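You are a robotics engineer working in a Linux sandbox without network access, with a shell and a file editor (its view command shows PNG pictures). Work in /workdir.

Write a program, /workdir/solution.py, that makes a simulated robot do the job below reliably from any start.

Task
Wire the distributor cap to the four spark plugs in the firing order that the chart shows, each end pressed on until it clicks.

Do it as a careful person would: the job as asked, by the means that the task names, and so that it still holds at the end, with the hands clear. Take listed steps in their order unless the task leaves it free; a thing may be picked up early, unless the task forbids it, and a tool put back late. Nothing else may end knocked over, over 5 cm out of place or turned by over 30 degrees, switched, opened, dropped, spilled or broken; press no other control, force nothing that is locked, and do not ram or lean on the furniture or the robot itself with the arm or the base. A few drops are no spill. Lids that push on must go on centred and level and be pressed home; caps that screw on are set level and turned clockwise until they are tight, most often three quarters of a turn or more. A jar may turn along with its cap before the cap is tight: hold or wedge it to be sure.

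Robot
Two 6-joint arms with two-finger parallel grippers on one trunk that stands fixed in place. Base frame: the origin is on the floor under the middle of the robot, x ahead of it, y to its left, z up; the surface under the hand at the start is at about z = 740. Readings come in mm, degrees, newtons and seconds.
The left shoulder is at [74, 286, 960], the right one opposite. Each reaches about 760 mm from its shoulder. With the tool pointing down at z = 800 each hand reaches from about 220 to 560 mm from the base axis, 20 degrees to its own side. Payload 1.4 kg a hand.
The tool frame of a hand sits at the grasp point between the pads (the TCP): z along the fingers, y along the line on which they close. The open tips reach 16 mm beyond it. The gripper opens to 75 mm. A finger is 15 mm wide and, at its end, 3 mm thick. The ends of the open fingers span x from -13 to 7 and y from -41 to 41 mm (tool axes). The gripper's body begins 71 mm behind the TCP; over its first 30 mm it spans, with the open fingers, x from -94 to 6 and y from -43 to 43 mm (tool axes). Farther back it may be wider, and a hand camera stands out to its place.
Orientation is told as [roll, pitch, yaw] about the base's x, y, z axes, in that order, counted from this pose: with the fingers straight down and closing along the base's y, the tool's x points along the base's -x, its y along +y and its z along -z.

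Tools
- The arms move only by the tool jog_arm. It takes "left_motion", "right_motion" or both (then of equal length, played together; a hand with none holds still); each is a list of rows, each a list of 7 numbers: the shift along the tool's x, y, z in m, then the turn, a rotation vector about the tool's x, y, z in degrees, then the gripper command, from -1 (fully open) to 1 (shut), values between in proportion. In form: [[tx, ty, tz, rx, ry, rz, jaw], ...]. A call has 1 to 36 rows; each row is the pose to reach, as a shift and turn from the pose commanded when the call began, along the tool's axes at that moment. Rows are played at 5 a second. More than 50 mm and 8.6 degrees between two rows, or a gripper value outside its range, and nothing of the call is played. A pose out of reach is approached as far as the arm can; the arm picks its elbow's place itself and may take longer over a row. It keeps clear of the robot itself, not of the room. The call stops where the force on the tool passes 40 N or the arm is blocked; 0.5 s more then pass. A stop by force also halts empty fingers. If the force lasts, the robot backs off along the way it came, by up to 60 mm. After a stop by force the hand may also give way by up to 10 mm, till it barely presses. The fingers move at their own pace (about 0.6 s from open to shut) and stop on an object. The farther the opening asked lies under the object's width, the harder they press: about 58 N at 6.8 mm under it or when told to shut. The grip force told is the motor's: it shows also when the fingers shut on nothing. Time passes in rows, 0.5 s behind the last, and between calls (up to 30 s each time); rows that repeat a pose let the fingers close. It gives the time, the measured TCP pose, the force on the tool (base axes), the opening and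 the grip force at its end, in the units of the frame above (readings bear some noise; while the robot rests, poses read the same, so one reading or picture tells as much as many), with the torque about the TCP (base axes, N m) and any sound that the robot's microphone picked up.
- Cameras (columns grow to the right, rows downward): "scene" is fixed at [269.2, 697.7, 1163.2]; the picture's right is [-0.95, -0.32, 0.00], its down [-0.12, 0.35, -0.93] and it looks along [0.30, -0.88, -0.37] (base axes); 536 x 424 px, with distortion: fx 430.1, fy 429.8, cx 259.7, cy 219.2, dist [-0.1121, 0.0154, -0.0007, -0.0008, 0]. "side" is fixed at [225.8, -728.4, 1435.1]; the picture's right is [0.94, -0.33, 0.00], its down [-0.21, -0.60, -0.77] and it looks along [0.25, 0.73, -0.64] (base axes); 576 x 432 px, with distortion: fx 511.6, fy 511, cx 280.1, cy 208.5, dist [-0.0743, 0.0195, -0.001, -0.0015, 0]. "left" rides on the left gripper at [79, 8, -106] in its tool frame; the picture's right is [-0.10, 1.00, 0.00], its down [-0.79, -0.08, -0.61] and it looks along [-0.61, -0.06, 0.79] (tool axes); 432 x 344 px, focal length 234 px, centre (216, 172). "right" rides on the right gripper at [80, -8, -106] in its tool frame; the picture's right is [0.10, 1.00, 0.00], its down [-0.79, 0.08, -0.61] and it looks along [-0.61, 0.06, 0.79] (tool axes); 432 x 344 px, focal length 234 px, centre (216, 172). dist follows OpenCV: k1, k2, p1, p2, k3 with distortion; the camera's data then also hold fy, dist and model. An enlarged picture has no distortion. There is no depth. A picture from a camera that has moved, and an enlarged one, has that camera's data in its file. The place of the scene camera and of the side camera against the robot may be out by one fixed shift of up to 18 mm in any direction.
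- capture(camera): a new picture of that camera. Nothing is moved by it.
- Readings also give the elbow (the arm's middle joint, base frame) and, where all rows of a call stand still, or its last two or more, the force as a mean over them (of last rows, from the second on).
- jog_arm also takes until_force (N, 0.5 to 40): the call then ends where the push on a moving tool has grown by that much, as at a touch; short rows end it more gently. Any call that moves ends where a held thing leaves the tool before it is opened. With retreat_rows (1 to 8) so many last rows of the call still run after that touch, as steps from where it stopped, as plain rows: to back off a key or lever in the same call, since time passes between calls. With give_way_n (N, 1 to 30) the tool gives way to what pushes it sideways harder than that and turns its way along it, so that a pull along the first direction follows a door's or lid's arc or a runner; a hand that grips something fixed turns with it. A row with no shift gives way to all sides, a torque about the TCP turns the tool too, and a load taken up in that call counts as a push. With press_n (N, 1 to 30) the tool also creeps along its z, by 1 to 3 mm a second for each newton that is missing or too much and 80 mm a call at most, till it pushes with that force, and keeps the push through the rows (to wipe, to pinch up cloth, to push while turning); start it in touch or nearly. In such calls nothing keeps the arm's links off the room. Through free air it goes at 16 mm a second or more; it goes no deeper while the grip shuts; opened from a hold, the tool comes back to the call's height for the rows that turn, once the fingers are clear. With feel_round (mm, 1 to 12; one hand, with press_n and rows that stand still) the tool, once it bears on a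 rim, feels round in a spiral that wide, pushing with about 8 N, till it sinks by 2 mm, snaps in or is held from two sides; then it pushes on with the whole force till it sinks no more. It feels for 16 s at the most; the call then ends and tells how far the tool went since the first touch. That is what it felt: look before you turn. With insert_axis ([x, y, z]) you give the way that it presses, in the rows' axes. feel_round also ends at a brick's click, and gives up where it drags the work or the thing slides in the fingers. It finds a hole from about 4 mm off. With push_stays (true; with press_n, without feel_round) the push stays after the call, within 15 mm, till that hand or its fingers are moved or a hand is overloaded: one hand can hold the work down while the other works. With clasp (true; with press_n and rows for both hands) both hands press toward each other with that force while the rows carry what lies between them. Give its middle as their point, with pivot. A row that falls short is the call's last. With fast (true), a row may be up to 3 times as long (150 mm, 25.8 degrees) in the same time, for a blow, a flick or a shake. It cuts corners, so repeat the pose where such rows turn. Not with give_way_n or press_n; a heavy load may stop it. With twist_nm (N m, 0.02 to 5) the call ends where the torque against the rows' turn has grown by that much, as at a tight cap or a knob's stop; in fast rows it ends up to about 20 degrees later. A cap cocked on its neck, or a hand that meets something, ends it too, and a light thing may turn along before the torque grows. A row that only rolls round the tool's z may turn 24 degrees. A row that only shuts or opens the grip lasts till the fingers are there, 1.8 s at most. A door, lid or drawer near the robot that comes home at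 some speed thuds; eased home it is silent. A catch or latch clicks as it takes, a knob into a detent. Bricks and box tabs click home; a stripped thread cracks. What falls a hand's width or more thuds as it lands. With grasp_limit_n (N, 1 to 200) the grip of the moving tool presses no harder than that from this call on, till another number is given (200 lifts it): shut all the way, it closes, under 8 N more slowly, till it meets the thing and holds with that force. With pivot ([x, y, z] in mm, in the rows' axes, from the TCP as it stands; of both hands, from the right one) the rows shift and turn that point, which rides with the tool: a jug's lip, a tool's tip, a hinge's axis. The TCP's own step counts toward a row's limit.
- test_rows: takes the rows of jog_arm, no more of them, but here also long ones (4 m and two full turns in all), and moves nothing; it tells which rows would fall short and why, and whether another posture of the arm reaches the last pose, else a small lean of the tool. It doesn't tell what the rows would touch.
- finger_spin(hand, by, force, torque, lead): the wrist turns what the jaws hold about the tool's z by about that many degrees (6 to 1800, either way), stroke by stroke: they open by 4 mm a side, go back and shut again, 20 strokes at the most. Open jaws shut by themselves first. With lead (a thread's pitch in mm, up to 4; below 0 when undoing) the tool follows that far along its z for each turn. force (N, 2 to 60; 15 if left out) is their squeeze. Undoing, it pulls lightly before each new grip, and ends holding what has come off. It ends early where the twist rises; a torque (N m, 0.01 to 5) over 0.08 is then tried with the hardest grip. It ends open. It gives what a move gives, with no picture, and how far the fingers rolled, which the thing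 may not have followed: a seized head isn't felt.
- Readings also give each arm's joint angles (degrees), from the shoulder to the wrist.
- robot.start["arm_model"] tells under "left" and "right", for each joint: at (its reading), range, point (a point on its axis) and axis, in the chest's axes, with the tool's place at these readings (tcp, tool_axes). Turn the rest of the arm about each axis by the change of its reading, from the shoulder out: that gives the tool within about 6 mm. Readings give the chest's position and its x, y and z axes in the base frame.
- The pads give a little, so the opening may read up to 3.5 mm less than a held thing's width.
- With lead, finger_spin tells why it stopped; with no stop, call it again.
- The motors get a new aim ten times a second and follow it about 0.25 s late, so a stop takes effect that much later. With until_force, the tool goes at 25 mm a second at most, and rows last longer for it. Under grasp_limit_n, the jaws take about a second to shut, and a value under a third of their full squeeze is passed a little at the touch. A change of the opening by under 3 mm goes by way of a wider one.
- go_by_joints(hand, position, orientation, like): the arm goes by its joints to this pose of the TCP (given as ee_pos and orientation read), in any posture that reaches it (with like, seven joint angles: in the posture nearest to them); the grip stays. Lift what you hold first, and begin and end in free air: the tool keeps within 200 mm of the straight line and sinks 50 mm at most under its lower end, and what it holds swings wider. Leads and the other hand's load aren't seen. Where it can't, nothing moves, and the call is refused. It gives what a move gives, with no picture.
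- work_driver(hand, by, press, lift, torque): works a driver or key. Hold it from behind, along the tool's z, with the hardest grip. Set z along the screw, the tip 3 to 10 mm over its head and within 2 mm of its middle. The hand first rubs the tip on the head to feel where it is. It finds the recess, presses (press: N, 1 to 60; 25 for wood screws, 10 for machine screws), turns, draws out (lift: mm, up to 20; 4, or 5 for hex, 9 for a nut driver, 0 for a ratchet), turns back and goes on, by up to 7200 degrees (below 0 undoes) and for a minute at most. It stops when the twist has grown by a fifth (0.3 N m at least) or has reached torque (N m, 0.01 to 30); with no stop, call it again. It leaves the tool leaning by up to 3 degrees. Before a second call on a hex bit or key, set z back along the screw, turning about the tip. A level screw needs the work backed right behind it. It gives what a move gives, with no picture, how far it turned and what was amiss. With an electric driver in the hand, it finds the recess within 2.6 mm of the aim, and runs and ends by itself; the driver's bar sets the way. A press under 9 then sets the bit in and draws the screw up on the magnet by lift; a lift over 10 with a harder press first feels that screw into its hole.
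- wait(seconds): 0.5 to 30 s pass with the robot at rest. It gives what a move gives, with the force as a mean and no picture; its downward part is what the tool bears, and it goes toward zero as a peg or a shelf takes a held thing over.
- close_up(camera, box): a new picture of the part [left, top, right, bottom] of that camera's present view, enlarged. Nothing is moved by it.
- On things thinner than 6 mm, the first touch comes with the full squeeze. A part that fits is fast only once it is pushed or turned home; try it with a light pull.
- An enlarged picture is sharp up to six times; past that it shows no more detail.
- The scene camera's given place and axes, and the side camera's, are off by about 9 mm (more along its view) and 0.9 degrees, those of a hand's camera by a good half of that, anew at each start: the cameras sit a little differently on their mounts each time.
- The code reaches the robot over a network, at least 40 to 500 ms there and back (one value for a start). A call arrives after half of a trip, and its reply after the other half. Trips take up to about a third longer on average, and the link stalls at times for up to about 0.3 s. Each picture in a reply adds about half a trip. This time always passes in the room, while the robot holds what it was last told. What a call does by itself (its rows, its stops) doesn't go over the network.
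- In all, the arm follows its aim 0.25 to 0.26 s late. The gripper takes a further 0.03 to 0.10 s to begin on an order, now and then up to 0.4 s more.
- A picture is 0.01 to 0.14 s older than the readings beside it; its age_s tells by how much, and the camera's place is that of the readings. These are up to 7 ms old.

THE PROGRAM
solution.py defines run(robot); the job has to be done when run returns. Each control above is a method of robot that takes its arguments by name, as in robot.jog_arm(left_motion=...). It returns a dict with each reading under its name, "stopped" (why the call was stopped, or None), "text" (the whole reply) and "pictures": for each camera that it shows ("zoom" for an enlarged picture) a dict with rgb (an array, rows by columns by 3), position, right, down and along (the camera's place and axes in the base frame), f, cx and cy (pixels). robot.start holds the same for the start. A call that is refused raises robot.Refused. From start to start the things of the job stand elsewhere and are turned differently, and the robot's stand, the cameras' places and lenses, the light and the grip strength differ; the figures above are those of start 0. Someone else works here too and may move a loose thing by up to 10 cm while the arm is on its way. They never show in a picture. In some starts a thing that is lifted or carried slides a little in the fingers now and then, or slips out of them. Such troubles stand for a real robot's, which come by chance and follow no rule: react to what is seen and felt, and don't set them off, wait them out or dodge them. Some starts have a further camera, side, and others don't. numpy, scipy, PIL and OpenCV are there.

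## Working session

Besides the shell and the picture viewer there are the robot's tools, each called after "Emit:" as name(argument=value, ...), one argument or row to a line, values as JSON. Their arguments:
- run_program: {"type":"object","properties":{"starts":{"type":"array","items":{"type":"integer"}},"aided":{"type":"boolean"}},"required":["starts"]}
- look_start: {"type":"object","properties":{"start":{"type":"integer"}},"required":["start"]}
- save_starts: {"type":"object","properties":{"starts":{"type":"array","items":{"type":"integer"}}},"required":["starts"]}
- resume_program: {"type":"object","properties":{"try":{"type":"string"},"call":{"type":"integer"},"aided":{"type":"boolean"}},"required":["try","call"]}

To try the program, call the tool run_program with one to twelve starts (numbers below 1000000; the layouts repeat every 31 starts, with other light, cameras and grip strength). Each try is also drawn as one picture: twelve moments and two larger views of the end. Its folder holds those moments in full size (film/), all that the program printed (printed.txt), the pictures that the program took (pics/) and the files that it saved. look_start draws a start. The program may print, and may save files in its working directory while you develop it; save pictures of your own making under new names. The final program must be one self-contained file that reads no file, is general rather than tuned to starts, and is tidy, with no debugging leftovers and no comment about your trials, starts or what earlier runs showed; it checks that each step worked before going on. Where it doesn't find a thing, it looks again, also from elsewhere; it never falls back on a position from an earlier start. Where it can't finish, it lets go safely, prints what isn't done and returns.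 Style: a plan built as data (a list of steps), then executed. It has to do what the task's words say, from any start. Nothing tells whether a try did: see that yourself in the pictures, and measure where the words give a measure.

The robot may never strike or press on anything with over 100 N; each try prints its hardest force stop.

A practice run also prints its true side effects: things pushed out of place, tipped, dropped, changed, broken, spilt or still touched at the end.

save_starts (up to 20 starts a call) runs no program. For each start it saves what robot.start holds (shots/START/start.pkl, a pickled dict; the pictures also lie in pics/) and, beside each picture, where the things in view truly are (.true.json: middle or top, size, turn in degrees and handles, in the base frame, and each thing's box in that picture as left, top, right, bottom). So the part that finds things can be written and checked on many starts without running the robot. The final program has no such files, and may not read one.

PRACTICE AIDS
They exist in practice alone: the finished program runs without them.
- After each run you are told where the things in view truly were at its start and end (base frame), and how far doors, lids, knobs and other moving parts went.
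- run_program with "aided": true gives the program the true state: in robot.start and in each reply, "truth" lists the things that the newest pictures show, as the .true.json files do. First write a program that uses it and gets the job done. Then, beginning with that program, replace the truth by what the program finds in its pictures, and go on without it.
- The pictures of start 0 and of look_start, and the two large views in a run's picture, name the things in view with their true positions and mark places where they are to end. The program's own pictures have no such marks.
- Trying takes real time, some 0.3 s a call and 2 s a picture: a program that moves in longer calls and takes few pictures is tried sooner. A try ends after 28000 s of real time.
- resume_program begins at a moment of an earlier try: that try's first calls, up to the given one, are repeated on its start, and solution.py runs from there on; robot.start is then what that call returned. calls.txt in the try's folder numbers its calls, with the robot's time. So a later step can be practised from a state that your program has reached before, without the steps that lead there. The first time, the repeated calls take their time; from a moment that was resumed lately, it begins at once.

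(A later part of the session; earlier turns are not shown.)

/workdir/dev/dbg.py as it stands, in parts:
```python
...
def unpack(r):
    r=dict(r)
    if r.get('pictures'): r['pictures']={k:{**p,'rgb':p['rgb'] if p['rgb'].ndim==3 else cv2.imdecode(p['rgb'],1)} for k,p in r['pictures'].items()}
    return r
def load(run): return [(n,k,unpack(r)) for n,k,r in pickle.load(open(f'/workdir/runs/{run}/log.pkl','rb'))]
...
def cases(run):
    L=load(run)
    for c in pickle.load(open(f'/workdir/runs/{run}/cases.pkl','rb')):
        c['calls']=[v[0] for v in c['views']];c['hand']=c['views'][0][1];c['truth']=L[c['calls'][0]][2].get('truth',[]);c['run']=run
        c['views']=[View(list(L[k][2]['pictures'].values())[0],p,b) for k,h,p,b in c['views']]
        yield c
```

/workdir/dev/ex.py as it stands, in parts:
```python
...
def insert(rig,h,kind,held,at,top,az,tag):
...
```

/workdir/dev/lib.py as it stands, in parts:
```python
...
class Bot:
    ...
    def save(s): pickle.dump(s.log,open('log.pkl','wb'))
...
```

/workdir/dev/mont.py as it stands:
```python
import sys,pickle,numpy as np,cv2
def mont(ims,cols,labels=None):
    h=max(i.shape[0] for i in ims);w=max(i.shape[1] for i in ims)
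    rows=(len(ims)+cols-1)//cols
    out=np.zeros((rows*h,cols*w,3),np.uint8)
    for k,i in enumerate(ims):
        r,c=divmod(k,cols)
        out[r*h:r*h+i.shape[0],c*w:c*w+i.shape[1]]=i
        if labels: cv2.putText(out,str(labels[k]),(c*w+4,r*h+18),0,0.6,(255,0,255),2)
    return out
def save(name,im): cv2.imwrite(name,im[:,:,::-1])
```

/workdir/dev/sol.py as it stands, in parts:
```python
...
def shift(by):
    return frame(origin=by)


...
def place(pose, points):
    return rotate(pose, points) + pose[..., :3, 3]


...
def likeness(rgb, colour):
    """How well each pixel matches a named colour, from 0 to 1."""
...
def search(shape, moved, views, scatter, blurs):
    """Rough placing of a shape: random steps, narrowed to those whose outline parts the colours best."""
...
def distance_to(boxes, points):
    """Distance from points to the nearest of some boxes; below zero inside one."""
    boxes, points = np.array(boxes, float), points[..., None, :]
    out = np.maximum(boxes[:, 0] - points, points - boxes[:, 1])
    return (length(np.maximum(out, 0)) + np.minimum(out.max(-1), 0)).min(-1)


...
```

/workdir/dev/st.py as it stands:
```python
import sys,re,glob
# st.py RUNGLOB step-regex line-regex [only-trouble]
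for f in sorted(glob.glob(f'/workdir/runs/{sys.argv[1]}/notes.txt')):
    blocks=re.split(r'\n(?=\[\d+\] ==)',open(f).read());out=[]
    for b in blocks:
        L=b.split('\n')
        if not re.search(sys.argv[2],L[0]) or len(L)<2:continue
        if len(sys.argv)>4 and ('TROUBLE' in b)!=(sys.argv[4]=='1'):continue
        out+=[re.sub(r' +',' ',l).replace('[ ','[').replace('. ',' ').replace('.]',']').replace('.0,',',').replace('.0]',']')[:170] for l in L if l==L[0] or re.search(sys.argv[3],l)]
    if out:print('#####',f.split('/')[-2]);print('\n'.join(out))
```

View /workdir/view/a.png

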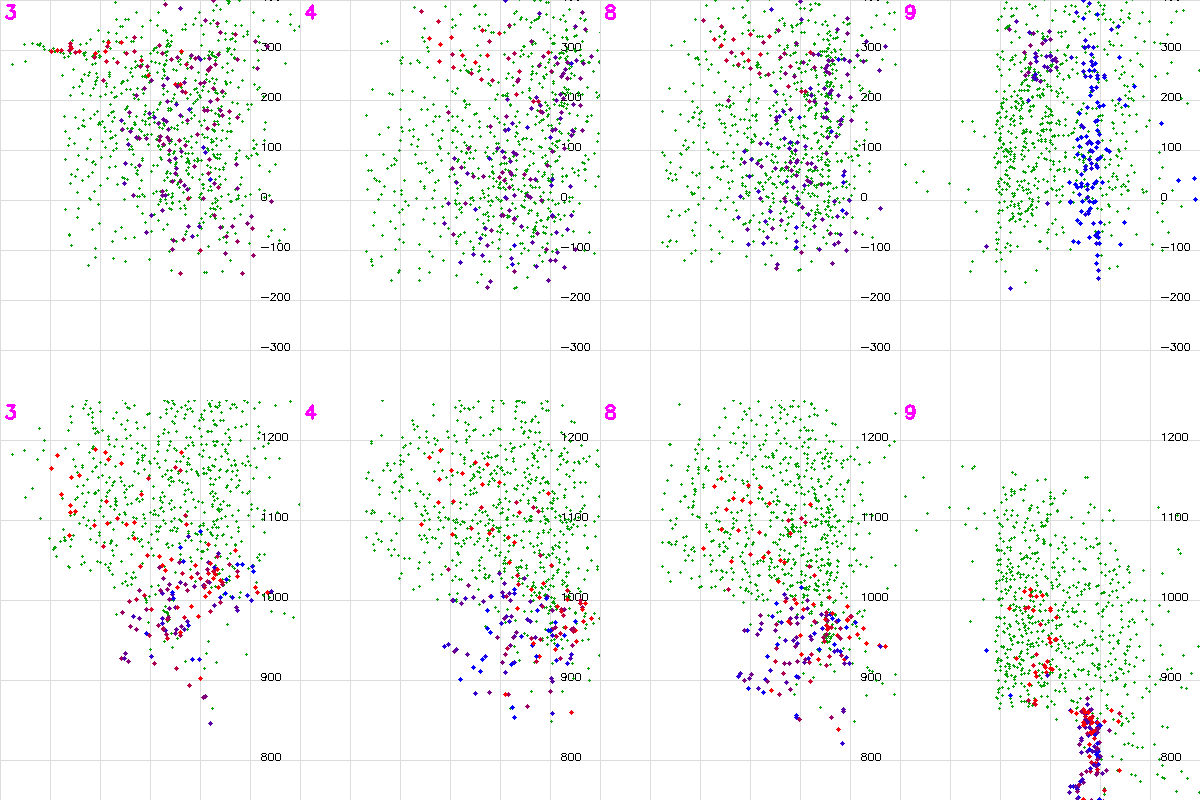

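```bash
cd /workdir; export OMP_NUM_THREADS=1; cat > dev/t18.py <<'E'
import sys;sys.path.insert(0,'/workdir/dev')
from dbg import *
import re,collections
from scipy.optimize import least_squares
pos=[];neg=[];M=np.diag([1,-1,1,1.])
for run in('018_start0','018_start7'):
    model,chest,out=pickle.load(open(f'/workdir/runs/{run}/probe.pkl','rb'))
    for h,P,t in out:
        if h=='right':P=M@P@M
        m=re.search(r'\(row (\d+): (.*?); short by ([\d.]+)',t)
        if m and 'body' in m[2] and int(m[1])>3:
            k=int(m[1])-1;pos.append(shift((float(m[3]),0,0))@P[k]);neg+=list(P[2:k-1])
        elif not m and 'every' in t: neg+=list(P[2:])
pos=np.array(pos);neg=np.array(neg);print(pos.shape,neg.shape)
cam=(79,8,-106)
c=place(pos,cam);low=c[:,0]>140
def gap(p,T):
    return distance_to([((-400,-900,0),(p[3],900,p[4]))],place(T,p[:3]))-p[5]
def res(p): return np.r_[gap(p,pos[low]),np.minimum(gap(p,neg),0)*.5]
r=least_squares(res,[79,8,-106,165,850,25],loss='soft_l1',f_scale=2);print(r.x,np.percentile(gap(r.x,pos[low]),[0,5,25,50,75,95,100]),np.sort(gap(r.x,neg))[:20])
for T,g in zip(pos,gap(r.x,pos)):
    if abs(g)>8:
        print(round(g),'cam',place(T,cam).round(),'tcp',T[:3,3].round(),'z',T[:3,2].round(1))
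E
python3 dev/t18.py
```

```text
(157, 4, 4) (26161, 4, 4)
[  76.6    6.2 -108.   165.7  845.    27.7] [-24.8 -17.   -1.8   1.5  14.6  87.5 136.1] [-18.9 -18.8 -18.7 -18.1 -16.3 -15.7 -13.5 -13.3 -12.8 -12.6 -12.1 -11.9 -11.  -10.9 -10.8 -10.3  -9.8  -9.4  -7.5  -7.3]
80 cam [159. 271. 950.] tcp [272. 214. 989.] z [ 0.9 -0.4 -0.3]
34 cam [227. 202. 859.] tcp [232.  81. 804.] z [ 0.1 -0.5 -0.9]
10 cam [205. 374. 794.] tcp [244. 248. 805.] z [ 0.3 -0.8 -0.5]
100 cam [143. 246. 969.] tcp [267. 208. 943.] z [ 0.7 -0.2 -0.7]
17 cam [212. 247. 762.] tcp [237. 117. 761.] z [ 0.2 -0.8 -0.6]
-17 cam [177. -77. 754.] tcp [300. -67. 803.] z [ 1.   0.1 -0.3]
15 cam [210.  38. 784.] tcp [243. -90. 799.] z [ 0.3 -0.8 -0.5]
-18 cam [175. 180. 770.] tcp [289. 246. 787.] z [ 0.7  0.5 -0.5]
144 cam [ 131.  316. 1014.] tcp [ 259.  302. 1043.] z [ 0.9 -0.  -0.4]
82 cam [152. 346. 952.] tcp [ 265.  297. 1001.] z [ 0.9 -0.3 -0.3]
24 cam [129. 344. 894.] tcp [259. 347. 868.] z [ 0.7  0.1 -0.7]
119 cam [129. 257. 989.] tcp [232. 205. 924.] z [ 0.4 -0.2 -0.9]
-19 cam [174.  31. 752.] tcp [294.  72. 792.] z [ 0.9  0.4 -0.3]
121 cam [132. 261. 991.] tcp [233. 200. 930.] z [ 0.4 -0.2 -0.9]
-16 cam [179.  98. 765.] tcp [296.  63. 817.] z [ 0.9 -0.2 -0.2]
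98 cam [293.   8. 695.] tcp [397.  43. 769.] z [ 0.9  0.4 -0. ]
-9 cam [186. 111. 819.] tcp [242.  -8. 806.] z [ 0.4 -0.6 -0.7]
136 cam [ 144.  321. 1006.] tcp [ 262.  283. 1053.] z [ 0.9 -0.2 -0.3]
-14 cam [181. -15. 774.] tcp [309.  -7. 805.] z [ 0.9  0.1 -0.4]
81 cam [159. 290. 950.] tcp [274. 227. 934.] z [ 0.7 -0.3 -0.7]
-12 cam [182.  95. 772.] tcp [303. 112. 824.] z [ 1.   0.2 -0.2]
-13 cam [183. -39. 773.] tcp [293. -79. 835.] z [ 1.  -0.3 -0.2]
24 cam [218. -80. 719.] tcp [341. -57. 763.] z [ 0.9  0.2 -0.3]
34 cam [138. 285. 904.] tcp [241. 250. 828.] z [ 0.3 -0.1 -0.9]
-17 cam [177. -32. 763.] tcp [304. -17. 795.] z [ 0.9  0.2 -0.4]
135 cam [ 135.  294. 1004.] tcp [ 266.  312. 1002.] z [ 0.8  0.2 -0.6]
77 cam [155. 266. 947.] tcp [251. 175. 956.] z [ 0.6 -0.5 -0.5]
-22 cam [171.   4. 767.] tcp [302. -18. 762.] z [ 0.8 -0.1 -0.6]
-8 cam [186.  16. 840.] tcp [243. -73. 760.] z [ 0.2 -0.2 -1. ]
57 cam [118. 365. 927.] tcp [243. 337. 961.] z [ 0.9 -0.1 -0.4]
-11 cam [184.   5. 776.] tcp [298. -26. 837.] z [ 1.  -0.2 -0.2]
11 cam [ 106. -171.  881.] tcp [ 213. -115.  826.] z [ 0.4  0.3 -0.9]
62 cam [141. 249. 932.] tcp [236. 182. 869.] z [ 0.4 -0.2 -0.9]
27 cam [221. -38. 717.] tcp [339.  -1. 765.] z [ 0.9  0.3 -0.3]
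47 cam [242. 226. 711.] tcp [225. 115. 781.] z [-0.1 -1.  -0.1]
117 cam [155. 294. 986.] tcp [ 259.  218. 1017.] z [ 0.8 -0.5 -0.4]
109 cam [157. 285. 978.] tcp [ 279.  267. 1028.] z [ 1.  -0.1 -0.3]
118 cam [134. 341. 987.] tcp [263. 313. 973.] z [ 0.7 -0.1 -0.7]
16 cam [195. 117. 876.] tcp [231.   9. 808.] z [ 0.1 -0.3 -0.9]
18 cam [212. 252. 849.] tcp [233. 139. 783.] z [ 0.1 -0.4 -0.9]
141 cam [ 124.  303. 1011.] tcp [240. 296. 947.] z [ 0.4  0.  -0.9]
53 cam [152. 271. 923.] tcp [260. 194. 921.] z [ 0.7 -0.4 -0.6]
-19 cam [174. -74. 767.] tcp [306. -86. 767.] z [ 0.8 -0.  -0.6]
27 cam [221. 195. 716.] tcp [318. 267. 769.] z [ 0.7  0.6 -0.2]
98 cam [293.  51. 735.] tcp [406.  62. 804.] z [ 1.   0.2 -0.1]
49 cam [132. 254. 919.] tcp [248. 273. 858.] z [ 0.4  0.1 -0.9]
19 cam [215. 103. 787.] tcp [240. -24. 815.] z [ 0.2 -0.9 -0.4]
31 cam [226. 349. 848.] tcp [232. 229. 792.] z [ 0.1 -0.5 -0.9]
-20 cam [173. 128. 760.] tcp [278. 201. 794.] z [ 0.7  0.6 -0.4]
28 cam [220. 341. 861.] tcp [233. 222. 806.] z [ 0.1 -0.5 -0.9]
13 cam [208.  88. 804.] tcp [241. -36. 840.] z [ 0.3 -0.9 -0.4]
120 cam [112. 349. 989.] tcp [236. 308. 970.] z [ 0.7 -0.2 -0.7]
22 cam [218.  98. 837.] tcp [232. -34. 828.] z [ 0.1 -0.7 -0.6]
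67 cam [ 88. -85. 937.] tcp [ 177. -102.  841.] z [ 0.1 -0.  -1. ]
47 cam [147. 326. 916.] tcp [274. 288. 920.] z [ 0.8 -0.2 -0.6]
-16 cam [180.  37. 767.] tcp [277. -38. 816.] z [ 0.8 -0.5 -0.3]
40 cam [139. 300. 910.] tcp [252. 236. 935.] z [ 0.8 -0.4 -0.4]
120 cam [151. 329. 989.] tcp [ 277.  313. 1026.] z [ 0.9 -0.1 -0.4]
39 cam [143. 294. 909.] tcp [233. 327. 817.] z [ 0.1  0.1 -1. ]
64 cam [258. 160. 719.] tcp [370. 207. 771.] z [ 0.9  0.4 -0.2]
32 cam [228. 286. 787.] tcp [234. 157. 812.] z [ 0.1 -0.9 -0.4]
49 cam [150. 273. 918.] tcp [251. 189. 933.] z [ 0.7 -0.5 -0.5]
35 cam [152.  -1. 906.] tcp [210. -60. 803.] z [ 0. -0. -1.]
45 cam [151. 296. 914.] tcp [282. 278. 907.] z [ 0.8 -0.1 -0.6]
-25 cam [169.  42. 759.] tcp [300.  57. 764.] z [ 0.8  0.1 -0.6]
136 cam [ 128.  281. 1006.] tcp [ 256.  316. 1009.] z [ 0.8  0.3 -0.6]
43 cam [149. 287. 913.] tcp [273. 332. 900.] z [ 0.7  0.3 -0.7]
10 cam [205. 252. 847.] tcp [237. 128. 813.] z [ 0.2 -0.6 -0.8]
86 cam [281.  46. 727.] tcp [393.   2. 783.] z [ 0.9 -0.3 -0.2]
```

```bash
cd /workdir; export OMP_NUM_THREADS=1; python3 dev/st.py '017_start*' 'share' 'TROUBLE' 1 | grep -v '==' ; python3 dev/st.py '017_start[8]' 'share' 'expect|locate|tri|TROUBLE|minimise' 1 | head -40;  python3 dev/st.py '017_start21' 'share' 'expect|locate|tri|TROUBLE|minimise' 1 | tail -20
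```

```text
##### 017_start1
[46] TROUBLE share (1,) the right hand does not hold the black end
[61] TROUBLE share (1,) the right hand does not hold the black end
[76] TROUBLE share (1,) the right hand does not hold the black end
##### 017_start12
[45] TROUBLE share (1,) the right hand does not hold the black end
[53] TROUBLE share (1,) the black end is not seen well from close by
[111] TROUBLE share (3,) the orange end is not seen well from close by
[118] TROUBLE share (3,) the orange end is not seen well from close by
[125] TROUBLE share (3,) the orange end is not seen well from close by
##### 017_start2
[57] TROUBLE share (1,) the hanging orange end was not seen
[64] TROUBLE share (1,) the hanging orange end was not seen
[71] TROUBLE share (1,) the hanging orange end was not seen
[78] TROUBLE share (1,) the hanging orange end was not seen
[88] TROUBLE share (1,) the orange end is not seen well from close by
##### 017_start21
[47] TROUBLE share (1,) the right hand does not hold the black end
[97] TROUBLE share (1,) the right hand does not hold the black end
[154] TROUBLE share (3,) the hanging black end was not seen
[158] TROUBLE share (3,) the hanging black end was not seen
##### 017_start24
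[46] TROUBLE share (1,) the left hand does not hold the orange end
[61] TROUBLE share (1,) the left hand does not hold the orange end
[76] TROUBLE share (1,) the left hand does not hold the orange end
[91] TROUBLE share (1,) the left hand does not hold the orange end
[106] TROUBLE share (1,) the left hand does not hold the orange end
##### 017_start3
[48] TROUBLE share (1,) the right hand does not hold the black end
##### 017_start8
[102] TROUBLE share (3,) the hanging black end was not seen
[106] TROUBLE share (3,) the hanging black end was not seen
[110] TROUBLE share (3,) the hanging black end was not seen
[114] TROUBLE share (3,) the hanging black end was not seen
##### 017_start8
[99] == share (3,) t 134.3
[99] minimise [-195 71 280 38 37 -75] cost 0.07 -> 0.05 0.3s
[99] minimise [8 -6 -8 -6 -4 1 1 -2 -2 3 1 -1] cost 48.24 -> 0.07 0.6s
[100] expect [380 -33.4 952.2] [0.23, 0.29, 0.93] true [('b', [367, -23, 953], 22), ('o', [358, -96, 1018], 40)]
[101] locate find_hanging_end 0.27 step [0.3 1.3 0.4 -1.1 0.7 0 ] at [431.3 19.6 905.3] axis [-0.81, -0.02, 0.59]
[101] locate find_hanging_end 0.19 step [1.7 -5.6 -0.3 -0.2 0.3 0 ] at [373 15.9 897.9] axis [0.59, 0.13, 0.8]
[102] locate find_hanging_end 0.6 step [0.5 1.5 1.9 -1.4 2.7 -0 ] at [527.8 -192.5 879.3] axis [0.05, 0.02, 1]
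[102] locate find_hanging_end 0.83 step [-1.4 0.7 2.4 0 -1.3 0 ] at [378.8 -33.5 953.3] axis [-0.02, -0, 1]
[102] locate find_hanging_end 0.31 step [-0.9 1.6 -2.7 1.5 -2.2 0 ] at [360.4 87.8 813.1] axis [0.39, -0.61, 0.69]
[102] locate find_hanging_end 0.23 step [1.1 1 3.5 2.2 -0.1 -0 ] at [416 -189.4 954.1] axis [-0.5, -0.04, 0.86]
[102] TROUBLE share (3,) the hanging black end was not seen
[103] == share (3,) t 143.1
[103] minimise [-195 71 280 38 37 -75] cost 0.07 -> 0.05 0.3s
[104] expect [377.8 -32.6 952 ] [0.23, 0.29, 0.93] true [('b', [374, -32, 954], 23), ('o', [356, -95, 1018], 40)]
[105] locate find_hanging_end 0.18 step [-0.2 0 0.1 -0.5 1.8 -0 ] at [390.1 -34.3 881 ] axis [0.72, 0.12, 0.68]
[105] locate find_hanging_end 0.29 step [0.6 -7.8 -3.1 -0.8 5.5 0 ] at [452.9 -147.1 896 ] axis [0.68, 0.55, 0.49]
[106] locate find_hanging_end 0.82 step [21.7 28.4 -17.7 -2.9 0.8 -0 ] at [373.7 -40.4 955.8] axis [0.01, 0.05, 1]
[106] locate find_hanging_end 0.5 step [-3.9 -1.1 6 2 0.8 -0 ] at [557.4 -192.6 861.6] axis [0.01, -0.03, 1]
[106] locate find_hanging_end 0.37 step [1.4 -0.2 -3.1 0.9 1.5 -0 ] at [353.3 48.9 846.3] axis [0.02, -0.8, 0.6]
[106] TROUBLE share (3,) the hanging black end was not seen
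[107] == share (3,) t 147.3
[107] minimise [-195 71 280 38 37 -75] cost 0.07 -> 0.05 0.3s
[108] expect [378.9 -32.8 956.4] [0.23, 0.29, 0.93] true [('b', [374, -31, 958], 23), ('o', [357, -94, 1022], 40)]
[109] locate find_hanging_end 0.1 step [-0.5 1.9 0.1 0.3 -0.1 0 ] at [372.1 22.3 899.6] axis [0.58, 0.11, 0.81]
[109] locate find_hanging_end 0.28 step [0.9 1.9 2.8 2.5 -0.6 0 ] at [346.7 -22 998 ] axis [0.67, 0.46, 0.58]
[109] locate find_hanging_end 0.29 step [5.2 13.1 3.7 -1 -7.4 0 ] at [444.9 5.6 898.3] axis [-0.29, -0.6, 0.74]
[109] locate find_hanging_end 0.51 step [-8.3 1.7 -5.1 0.1 1.2 0 ] at [504.1 -145 875.9] axis [-0.29, 0.35, 0.89]
[110] locate find_hanging_end 0.44 step [-9.7 -0.7 6.4 2.2 -0.4 -0 ] at [551.9 -193.2 860.3] axis [-0.01, -0.04, 1]
[110] locate find_hanging_end 0.83 step [25.2 34.3 -19.8 0.5 -2.3 -0 ] at [378.4 -34.8 957.9] axis [-0.04, -0.01, 1]
[110] locate find_hanging_end 0.45 step [1.1 -0.3 -1.8 0.5 -0 0 ] at [366.9 77.5 822.8] axis [0.03, -0.78, 0.62]
[110] TROUBLE share (3,) the hanging black end was not seen
[111] == share (3,) t 152.1
[111] minimise [-195 71 280 38 37 -75] cost 0.07 -> 0.05 0.3s
[112] expect [380 -32.1 955 ] [0.23, 0.29, 0.93] true [('b', [374, -31, 958], 23), ('o', [357, -94, 1021], 40)]
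[113] locate find_hanging_end 0.13 step [1.2 -6.3 0.3 0.2 -0.8 -0 ] at [372.9 10.5 889.2] axis [0.7, 0.11, 0.71]
[113] locate find_hanging_end 0.18 step [0.2 2.2 0.8 -0.4 -3.8 0 ] at [436 16.7 900.9] axis [-0.32, -0.64, 0.7]
[114] locate find_hanging_end 0.74 step [22.5 30.5 -18 -2.5 -0.6 0 ] at [376 -37.2 958.6] axis [-0.01, 0.04, 1]
[114] locate find_hanging_end 0.56 step [-0.1 1.1 2.5 3.6 1.9 -0 ] at [563.4 -193.5 856.6] axis [0.03, -0.06, 1]
[114] locate find_hanging_end 0.35 step [-1 0.5 -1.8 1.3 1.8 0 ] at [348.8 54.2 842 ] axis [0.42, -0.65, 0.64]
[151] == share (3,) t 203.9
[151] minimise [-195 62 279 38 46 -74] cost 0.09 -> 0.03 0.3s
[151] minimise [7 -15 -11 -5 -7 -1 1 -5 -1 3 -0 -0] cost 41.76 -> 0.15 0.6s
[152] expect [321.9 -34.3 960.8] [0.17, 0.32, 0.93] true [('b', [340, -65, 961], 29), ('o', [309, -102, 1022], 39)]
[153] locate find_hanging_end 0.51 step [10.7 0.6 2.5 2.4 1.2 -0 ] at [466.9 -144.8 884.4] axis [0.17, -0.4, 0.9]
[154] locate find_hanging_end 0.59 step [-5.3 1.1 3.3 0.2 0.7 0 ] at [511.9 -180 860.9] axis [0.52, 0.08, 0.85]
[154] locate find_hanging_end 0.47 step [1 1.2 -5 -1.1 -2.2 0 ] at [330.7 8.8 817.8] axis [0.43, -0.52, 0.74]
[154] locate find_hanging_end 0.24 step [-5.4 -2.6 4.3 1.5 -0.1 0 ] at [399.1 -185.2 958 ] axis [-0, -0.03, 1]
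[154] locate find_hanging_end 0.15 step [-0.5 3.2 -2.7 0.5 -0.8 -0 ] at [357.8 -10.9 972.6] axis [0.29, -0.33, 0.9]
[154] TROUBLE share (3,) the hanging black end was not seen
[155] == share (3,) t 212.7
[155] minimise [-195 62 279 38 46 -74] cost 0.09 -> 0.03 0.3s
[156] expect [321.3 -33.5 953.7] [0.18, 0.32, 0.93] true [('b', [337, -69, 955], 31), ('o', [307, -102, 1017], 40)]
[157] locate find_hanging_end 0.47 step [4 -4.4 2 1.2 -0.9 -0 ] at [461.9 -135.8 889 ] axis [-0.02, -0.02, 1]
[158] locate find_hanging_end 0.48 step [8.3 -2.7 -1.3 1.7 -1.5 -0 ] at [526.7 -180.1 847.6] axis [0.39, 0.17, 0.9]
[158] locate find_hanging_end 0.41 step [0 3.3 -3.4 0.2 -0.4 0 ] at [336.3 10.9 820.7] axis [0.42, -0.54, 0.73]
[158] locate find_hanging_end 0.15 step [-3.7 0.7 -0.1 -4 -1.5 -0 ] at [386.7 -187.6 969.3] axis [-0.15, 0.02, 0.99]
[158] locate find_hanging_end 0.24 step [-2 -1.5 0.3 -1.4 -1 -0 ] at [370.2 8.2 950.2] axis [0.49, 0.11, 0.86]
[158] locate find_hanging_end 0.16 step [-1.3 1.5 -0.8 -1 -4.6 -0 ] at [335.9 -104.6 1027.8] axis [-0.19, 0.11, 0.97]
[158] TROUBLE share (3,) the hanging black end was not seen
```

```bash
cd /workdir; export OMP_NUM_THREADS=1; cat > dev/raw.py <<'E'
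import sys;sys.path.insert(0,'/workdir/dev')
from dbg import *
import glob
# raw.py cols scale RUN:k,k ...
ims=[];lab=[]
for a in sys.argv[3:]:
    run,ks=a.split(':');run=sorted(glob.glob('/workdir/runs/'+run))[-1].split('/')[-1];L=pickle.load(open(f'/workdir/runs/{run}/log.pkl','rb'))
    for k in ks.split(','):
        x,_,y=k.partition('-')
        for j in range(int(x),int(y or x)+1):
            if L[j][0]=='jog_arm':continue
            for nm,p in unpack(L[j][2]).get('pictures',{}).items():
                sc=float(sys.argv[2]);im=p['rgb'];ims.append(cv2.resize(im,(int(432*sc),int(344*sc)),interpolation=cv2.INTER_CUBIC if sc>1 else cv2.INTER_AREA));lab.append(f'{run.split("start")[1]}:{j} {nm}')
save('/workdir/view/a.png',mont(ims,int(sys.argv[1]),lab))
E
python3 dev/raw.py 4 1 017_start8:101,102 017_start21:153,154 017_start12:107-111
```

```text
(no output)
```

View /workdir/view/a.png

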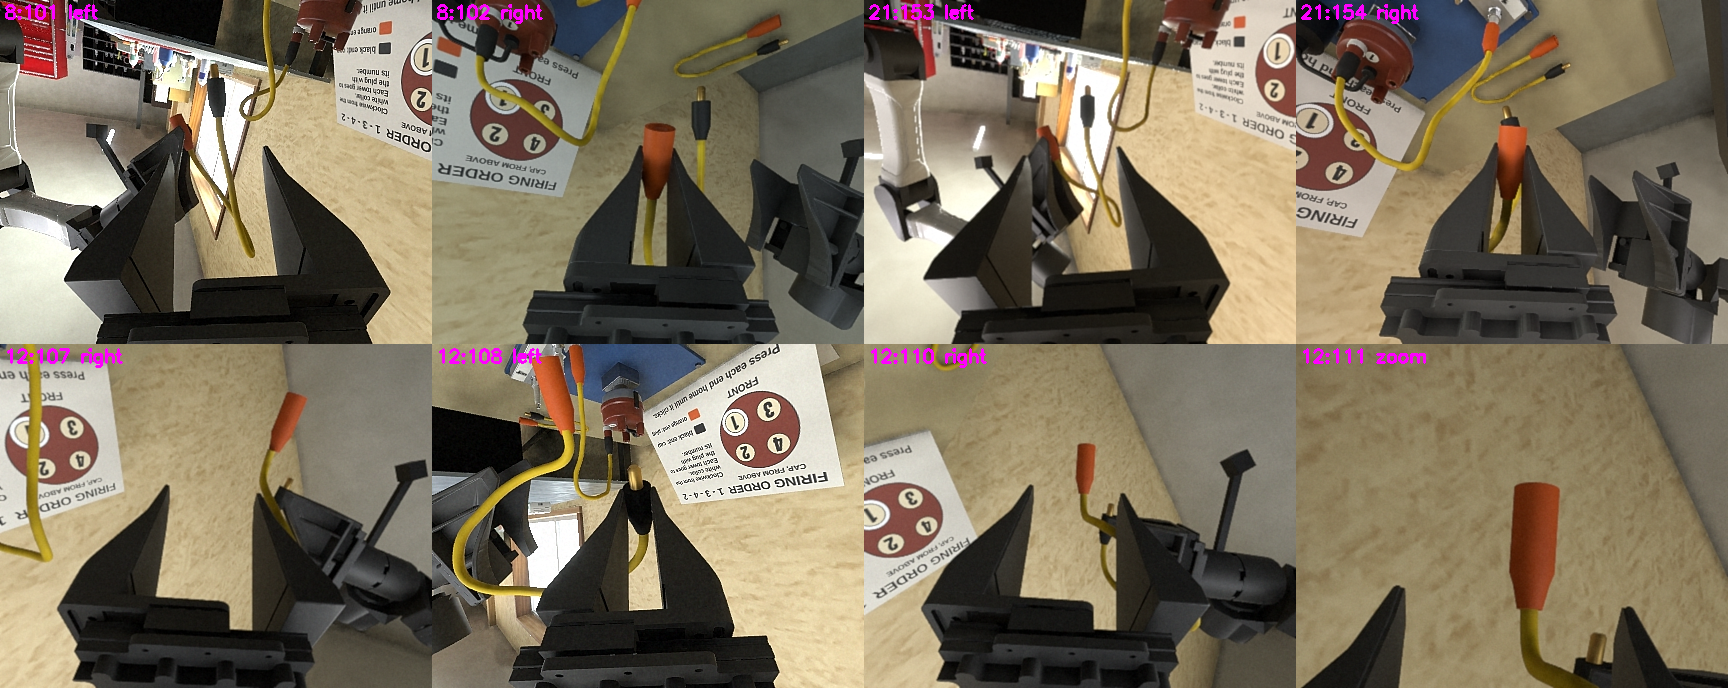

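```bash
cd /workdir; export OMP_NUM_THREADS=1; cat > /tmp/t.py <<'E'
import sys;sys.path.insert(0,'/workdir/dev')
from dbg import *
ims=[]
for run,k,box in(('017_start8',101,(170,50,260,150)),('017_start21',153,(180,70,270,170))):
    c=[c for c in cases(run) if c['calls'][0]==k][0];v=c['views'][0]
    x0,y0,x1,y1=box
    for im in(v.rgb,likeness(v.rgb,'black')[...,None]*[255]*np.ones(3),likeness(v.rgb,'yellow')[...,None]*255*np.ones(3)):
        ims.append(cv2.resize(np.clip(im[y0:y1,x0:x1],0,255).astype(np.uint8),None,fx=4,fy=4,interpolation=cv2.INTER_NEAREST))
    y=y0+38 if k==101 else y0+38
    print(v.rgb[y,x0+36:x0+56].round().astype(int).tolist())
    print(v.rgb[y+25,x0+40:x0+56].round().astype(int).tolist())
save('/workdir/view/a.png',mont(ims,3,['']*6))
E
python3 /tmp/t.py
```

```text
[[167, 133, 100], [97, 80, 64], [63, 57, 53], [50, 49, 49], [43, 43, 43], [41, 40, 40], [37, 37, 37], [34, 34, 34], [33, 34, 33], [33, 34, 33], [32, 33, 32], [31, 32, 31], [34, 34, 33], [35, 36, 35], [36, 39, 37], [37, 40, 39], [40, 43, 43], [42, 44, 45], [79, 81, 81], [195, 195, 197]]
[[238, 237, 240], [207, 206, 208], [113, 114, 115], [68, 70, 70], [64, 67, 66], [61, 64, 64], [56, 59, 59], [50, 53, 52], [47, 50, 48], [48, 50, 49], [48, 50, 50], [48, 51, 50], [47, 51, 50], [78, 82, 82], [190, 191, 193], [236, 235, 238]]
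[[158, 164, 170], [93, 96, 98], [71, 72, 74], [65, 66, 67], [60, 62, 62], [55, 58, 57], [53, 54, 54], [52, 53, 53], [52, 53, 52], [53, 54, 53], [55, 57, 56], [59, 60, 60], [62, 64, 63], [83, 86, 85], [151, 157, 159], [223, 232, 238], [248, 258, 267], [250, 261, 271], [250, 261, 272], [251, 262, 273]]
[[197, 193, 174], [153, 141, 110], [133, 120, 85], [127, 114, 83], [136, 126, 103], [180, 177, 166], [234, 239, 240], [250, 260, 268], [251, 262, 273], [251, 262, 273], [250, 261, 273], [250, 261, 272], [250, 261, 273], [251, 262, 274], [251, 261, 274], [250, 261, 273]]
```

View /workdir/view/a.png

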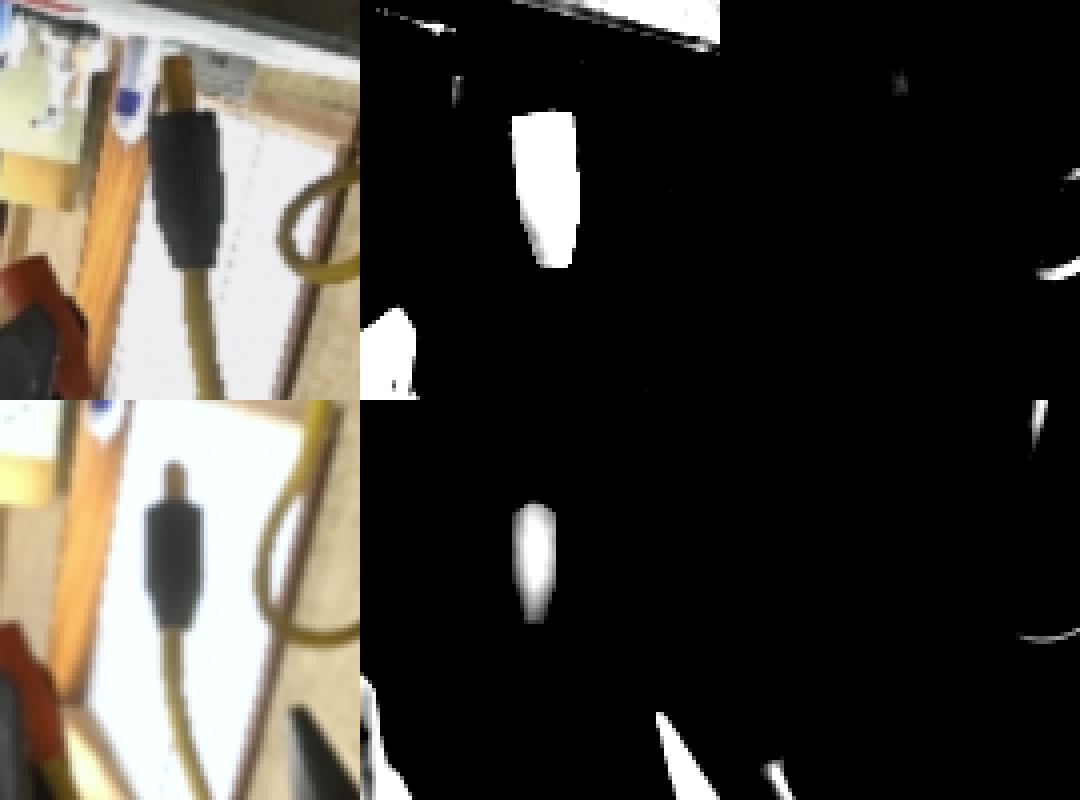

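```bash
cd /workdir; export OMP_NUM_THREADS=1; python3 dev/st.py '017_start12' 'share' 'expect|locate|tri|TROUBLE|minimise|shut|width' 1 | sed -n 1,50p; python3 dev/st.py '017_start*' 'share' 'expect' | grep -v == | cut -c1-170 | awk '!s[substr($0,1,5)]++ || /####/'; python3 dev/raw.py 4 1 017_start24:36-45 017_start1:37-45
```

```text
##### 017_start12
[32] == share (1,) t 37.8
[32] minimise [-195 265 279 38 -74 50] cost 0.4 -> 0.04 0.2s
[33] expect [416 160.4 958.1] [0.18, -0.32, 0.93] true [('b', [414, 152, 960], 20), ('o', [356, 198, 1026], 40)]
[34] locate find_hanging_end 0.91 step [-1.7 -20.9 -2.3 1.1 -0.2 0 ] at [423.4 162.9 960.4] axis [0.23, -0.22, 0.95]
[34] locate find_hanging_end 0.21 step [2 -4.2 4.1 6.9 -6.5 -0 ] at [368.9 145.6 1024.1] axis [0.04, 0.71, 0.7]
[35] locate find_hanging_end 0.57 step [0.3 -0 -4.3 -1.2 1.9 0 ] at [425.1 131.3 951.6] axis [-0.1, 0.44, 0.89]
[35] locate find_hanging_end 0.35 step [6.7 -15.7 -14.1 1.4 -2.5 -0 ] at [397.4 198 985.2] axis [-0.04, -0.02, 1]
[35] locate find_hanging_end 0.1 step [3.1 -3.3 -0.3 0.4 -0.5 -0 ] at [355.1 145.1 1001.3] axis [0.55, -0.24, 0.8]
[35] tri [414.2 152.1 959.4] [0.27, -0.17, 0.95] tilt 19 miss 16.3
[35] minimise [-195 265 279 38 -74 50] cost 0.04 -> 0.04 0.2s
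[38] locate look_closely 0.96 step [-3.3 4 1.5 2.5 2.3 -0 ] at [414.1 156.9 961.9] axis [0.27, -0.23, 0.93]
[41] locate look_closely 0.96 step [-5.3 1.1 -3.3 -0.4 1.4 0 ] at [409.6 161.3 960.7] axis [0.3, -0.24, 0.92]
[44] shut right black middle in tool [-0.7 -0.4 -1.4]
[45] width 0.0 slant 64
[45] TROUBLE share (1,) the right hand does not hold the black end
[47] == share (1,) t 55.1
[47] minimise [-195 265 279 38 -74 50] cost 0.4 -> 0.04 0.2s
[48] expect [415.8 157.4 959 ] [0.18, -0.32, 0.93] true [('b', [399, 144, 954], 22), ('o', [356, 194, 1025], 39)]
[49] locate find_hanging_end 0.68 step [-0.8 0.7 3.1 2.8 -4.4 0 ] at [413.8 132 943.1] axis [-0.06, -0.46, 0.89]
[49] locate find_hanging_end 0.18 step [1.1 0.7 0.8 -0.9 -3.3 -0 ] at [376.5 161.9 1028 ] axis [-0.1, 0.74, 0.66]
[50] locate find_hanging_end 1.0 step [12.2 -5.8 1.6 1.8 -3.6 -0 ] at [413.3 147.9 947.2] axis [0.35, -0.31, 0.89]
[50] locate find_hanging_end 0.14 step [-7.8 18 -5.8 -1.1 1.3 -0 ] at [437 179.4 1038.3] axis [-0.32, -0.06, 0.95]
[50] tri [418.9 137.3 943 ] [0.27, -0.15, 0.95] tilt 18 miss 8.8
[50] minimise [-195 265 279 38 -74 47] cost 0.04 -> 0.04 0.2s
[53] locate look_closely 0.03 step [0.4 0.1 0.4 0 0.1 -0 ] at [419.3 137.2 943.3] axis [0.27, -0.16, 0.95]
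[53] TROUBLE share (1,) the black end is not seen well from close by
[105] == share (3,) t 122.4
[105] minimise [-195 258 280 38 -44 47] cost 1.06 -> 0.05 0.3s
[105] minimise [8 1 -2 -1 -2 2 2 1 3 1 4 -1] cost 5.57 -> 0.03 0.6s
[106] expect [367.6 128.8 954.8] [0.19, -0.31, 0.93] true [('b', [353, 191, 1024], 38), ('o', [319, 157, 949], 33)]
[107] locate find_hanging_end 0.78 step [-11.1 -24.7 -4.6 0.8 -3 -0 ] at [315.2 152.1 947 ] axis [0.59, -0.03, 0.81]
[108] locate find_hanging_end 0.94 step [5.6 -9.4 -6.4 1.8 1.7 0 ] at [409.4 38.3 834.8] axis [0.03, -0.03, 1]
[108] locate find_hanging_end 0.81 step [-12.4 8.7 5.6 3.3 -3.3 0 ] at [333.1 142.1 941.1] axis [0.34, -0.23, 0.91]
[108] tri [321.1 164 947.1] [0.41, -0.39, 0.82] tilt 35 miss 15.8
[108] minimise [-195 258 280 38 -45 46] cost 0.05 -> 0.05 0.2s
[111] locate look_closely 0.23 step [-6.9 -4.6 1.7 0.2 -1.8 -0 ] at [314.5 163.8 952.3] axis [0.39, -0.38, 0.84]
[111] TROUBLE share (3,) the orange end is not seen well from close by
[112] == share (3,) t 131.9
[112] minimise [-195 258 280 38 -44 47] cost 1.06 -> 0.05 0.3s
[113] expect [372.1 127.1 952.8] [0.19, -0.32, 0.93] true [('b', [358, 191, 1022], 38), ('o', [331, 142, 945], 29)]
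[114] locate find_hanging_end 0.82 step [7.7 -11.3 7.9 -4 -1.5 0 ] at [336.1 145.2 947.1] axis [0.16, -0.59, 0.8]
[115] locate find_hanging_end 0.99 step [9.9 -18.9 -14.3 -1.2 1 0 ] at [415.2 25.4 827.6] axis [0.02, 0.02, 1]
[115] locate find_hanging_end 0.78 step [-4.5 -23.5 -10 3.4 -4.5 0 ] at [329.4 143.4 944.6] axis [0.24, 0.14, 0.96]
[115] tri [332.4 139.5 947.1] [0.42, -0.26, 0.87] tilt 30 miss 7.1
[115] minimise [-195 258 280 38 -45 45] cost 0.05 -> 0.05 0.2s
[118] locate look_closely 0.02 step [-7.2 -1.7 1.9 -0.1 -0.7 -0 ] at [327 140.7 952.3] axis [0.41, -0.25, 0.88]
[118] TROUBLE share (3,) the orange end is not seen well from close by
[119] == share (3,) t 138.2
[119] minimise [-195 258 280 38 -44 47] cost 1.06 -> 0.05 0.3s
##### 017_start0
[35] expect [394.7 1.7 954.4] [0.1, 0.36, 0.93] true [('b', [349, -48, 1023], 39), ('o', [382, 5, 961], 23)]
[86] expect [340.2 -11.2 960.7] [0.07, 0.36, 0.93] true [('b', [342, -14, 965], 23), ('o', [352, -79, 1028], 40)]
[136] expect [367.1 124.1 955.2] [0.21, -0.31, 0.93] true [('b', [355, 193, 1026], 38), ('o', [369, 126, 960], 20)]
[194] expect [386.8 77.8 961.5] [0.07, 0.36, 0.93] true [('b', [350, 24, 1029], 39), ('o', [388, 83, 964], 19)]
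[208] expect [365.1 122.1 955.3] [0.21, -0.31, 0.93] true [('b', [363, 139, 993], 15), ('o', [352, 190, 1027], 39)]
[211] expect [348.6 138.3 990.3] [0.04, -0.23, 0.97] true [('b', [348, 150, 996], 18), ('o', [353, 193, 1027], 40)]
##### 017_start1
[49] expect [353.7 139.1 956.4] [0.17, -0.33, 0.93] true [('b', [334, 125, 953], 23), ('o', [298, 175, 1018], 40)]
[64] expect [353.5 138.4 955.6] [0.17, -0.33, 0.93] true [('b', [356, 127, 954], 18), ('o', [298, 175, 1017], 39)]
[79] expect [354.8 137.3 955.4] [0.18, -0.32, 0.93] true [('b', [334, 133, 959], 26), ('o', [299, 174, 1017], 39)]
[141] expect [307.8 45.8 962.1] [0.13, 0.35, 0.93] true [('b', [302, 55, 958], 18), ('o', [303, -27, 1030], 40)]
##### 017_start12
[33] expect [416 160.4 958.1] [0.18, -0.32, 0.93] true [('b', [414, 152, 960], 20), ('o', [356, 198, 1026], 40)]
[48] expect [415.8 157.4 959 ] [0.18, -0.32, 0.93] true [('b', [399, 144, 954], 22), ('o', [356, 194, 1025], 39)]
[55] expect [416.3 160 953.6] [0.19, -0.32, 0.93] true [('b', [405, 161, 952], 24), ('o', [356, 197, 1021], 40)]
[106] expect [367.6 128.8 954.8] [0.19, -0.31, 0.93] true [('b', [353, 191, 1024], 38), ('o', [319, 157, 949], 33)]
[113] expect [372.1 127.1 952.8] [0.19, -0.32, 0.93] true [('b', [358, 191, 1022], 38), ('o', [331, 142, 945], 29)]
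[120] expect [372.5 126.8 953.9] [0.19, -0.32, 0.93] true [('b', [359, 190, 1023], 38), ('o', [329, 139, 947], 30)]
##### 017_start14
[37] expect [369.6 129.1 958 ] [0.18, -0.32, 0.93] true [('b', [367, 140, 961], 21), ('o', [307, 183, 1028], 39)]
[90] expect [287.2 -27 972.8] [0.1, 0.35, 0.93] true [('b', [302, -34, 981], 26), ('o', [302, -86, 1036], 37)]
##### 017_start19
[38] expect [390.2 14.3 955.2] [0.15, 0.34, 0.93] true [('b', [351, -40, 1026], 38), ('o', [397, 7, 959], 21)]
[93] expect [341.2 32.8 954.8] [0.1, 0.36, 0.93] true [('b', [348, 24, 957], 22), ('o', [355, -44, 1024], 39)]
[154] expect [349.7 124.7 956.3] [0.14, -0.35, 0.93] true [('b', [352, 197, 1027], 38), ('o', [353, 130, 958], 23)]
[225] expect [336.8 31.3 942.4] [0.12, 0.36, 0.93] true [('b', [346, -35, 1014], 36), ('o', [335, 12, 982], 15)]
##### 017_start2
[52] expect [335.5 -6.7 990.2] [-0.06, 0.25, 0.97] true [('b', [353, -45, 1022], 35), ('o', [333, -5, 992], 16)]
[59] expect [365.6 21.1 949.4] [0.19, 0.32, 0.93] true [('b', [356, -43, 1017], 36), ('o', [353, 2, 988], 16)]
[62] expect [332.7 -11.6 988.3] [-0.09, 0.3, 0.95] true [('b', [350, -44, 1019], 35), ('o', [329, -5, 989], 17)]
[66] expect [365.2 21 953.2] [0.19, 0.32, 0.93] true [('b', [356, -42, 1020], 35), ('o', [351, 1, 991], 16)]
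[69] expect [333.7 -13.6 992.1] [-0.09, 0.3, 0.95] true [('b', [352, -44, 1022], 35), ('o', [330, -5, 992], 16)]
[73] expect [366 21.4 953.1] [0.19, 0.32, 0.93] true [('b', [357, -43, 1020], 35), ('o', [352, 1, 991], 16)]
[76] expect [334.4 -11.2 990.7] [-0.08, 0.28, 0.96] true [('b', [352, -44, 1020], 35), ('o', [331, -5, 990], 16)]
[80] expect [364.1 21 952.2] [0.18, 0.32, 0.93] true [('b', [355, -43, 1019], 35), ('o', [350, 0, 990], 16)]
[83] expect [333.5 -10.6 990.6] [-0.08, 0.28, 0.96] true [('b', [351, -43, 1021], 35), ('o', [330, -3, 991], 16)]
##### 017_start21
[50] expect [359.2 60.7 958.7] [0.14, -0.34, 0.93] true [('b', [366, 75, 969], 23), ('o', [305, 104, 1026], 37)]
[85] expect [355.8 61.5 956.1] [0.15, -0.34, 0.93] true [('b', [364, 62, 956], 18), ('o', [302, 108, 1024], 39)]
[100] expect [357.7 61.5 958.8] [0.14, -0.34, 0.93] true [('b', [342, 68, 967], 25), ('o', [304, 107, 1025], 39)]
[152] expect [321.9 -34.3 960.8] [0.17, 0.32, 0.93] true [('b', [340, -65, 961], 29), ('o', [309, -102, 1022], 39)]
[156] expect [321.3 -33.5 953.7] [0.18, 0.32, 0.93] true [('b', [337, -69, 955], 31), ('o', [307, -102, 1017], 40)]
##### 017_start24
[34] expect [431.9 1.4 953.7] [0.29, 0.23, 0.93] true [('b', [348, -11, 1027], 44), ('o', [382, -10, 998], 31)]
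[94] expect [435.6 6.7 961.5] [0.28, 0.23, 0.93] true [('b', [353, -5, 1031], 42), ('o', [389, -12, 1003], 31)]
##### 017_start3
[36] expect [328.3 142.9 959.2] [0.2, -0.31, 0.93] true [('b', [320, 147, 964], 21), ('o', [262, 184, 1027], 39)]
[51] expect [326.4 141.8 958.1] [0.2, -0.31, 0.93] true [('b', [322, 159, 969], 25), ('o', [260, 183, 1026], 39)]
##### 017_start5
[91] expect [288.9 -91.4 973 ] [0.08, 0.35, 0.93] true [('b', [304, -98, 993], 22), ('o', [301, -157, 1036], 37)]
[151] expect [323.2 53.2 955.5] [0.22, -0.29, 0.93] true [('b', [307, 119, 1024], 37), ('o', [325, 55, 960], 21)]
[222] expect [354.1 -19.3 952.2] [0.11, 0.35, 0.93] true [('b', [310, -71, 1019], 40), ('o', [356, -11, 952], 18)]
##### 017_start7
##### 017_start8
[104] expect [377.8 -32.6 952 ] [0.23, 0.29, 0.93] true [('b', [374, -32, 954], 23), ('o', [356, -95, 1018], 40)]
[108] expect [378.9 -32.8 956.4] [0.23, 0.29, 0.93] true [('b', [374, -31, 958], 23), ('o', [357, -94, 1022], 40)]
[112] expect [380 -32.1 955 ] [0.23, 0.29, 0.93] true [('b', [374, -31, 958], 23), ('o', [357, -94, 1021], 40)]
```

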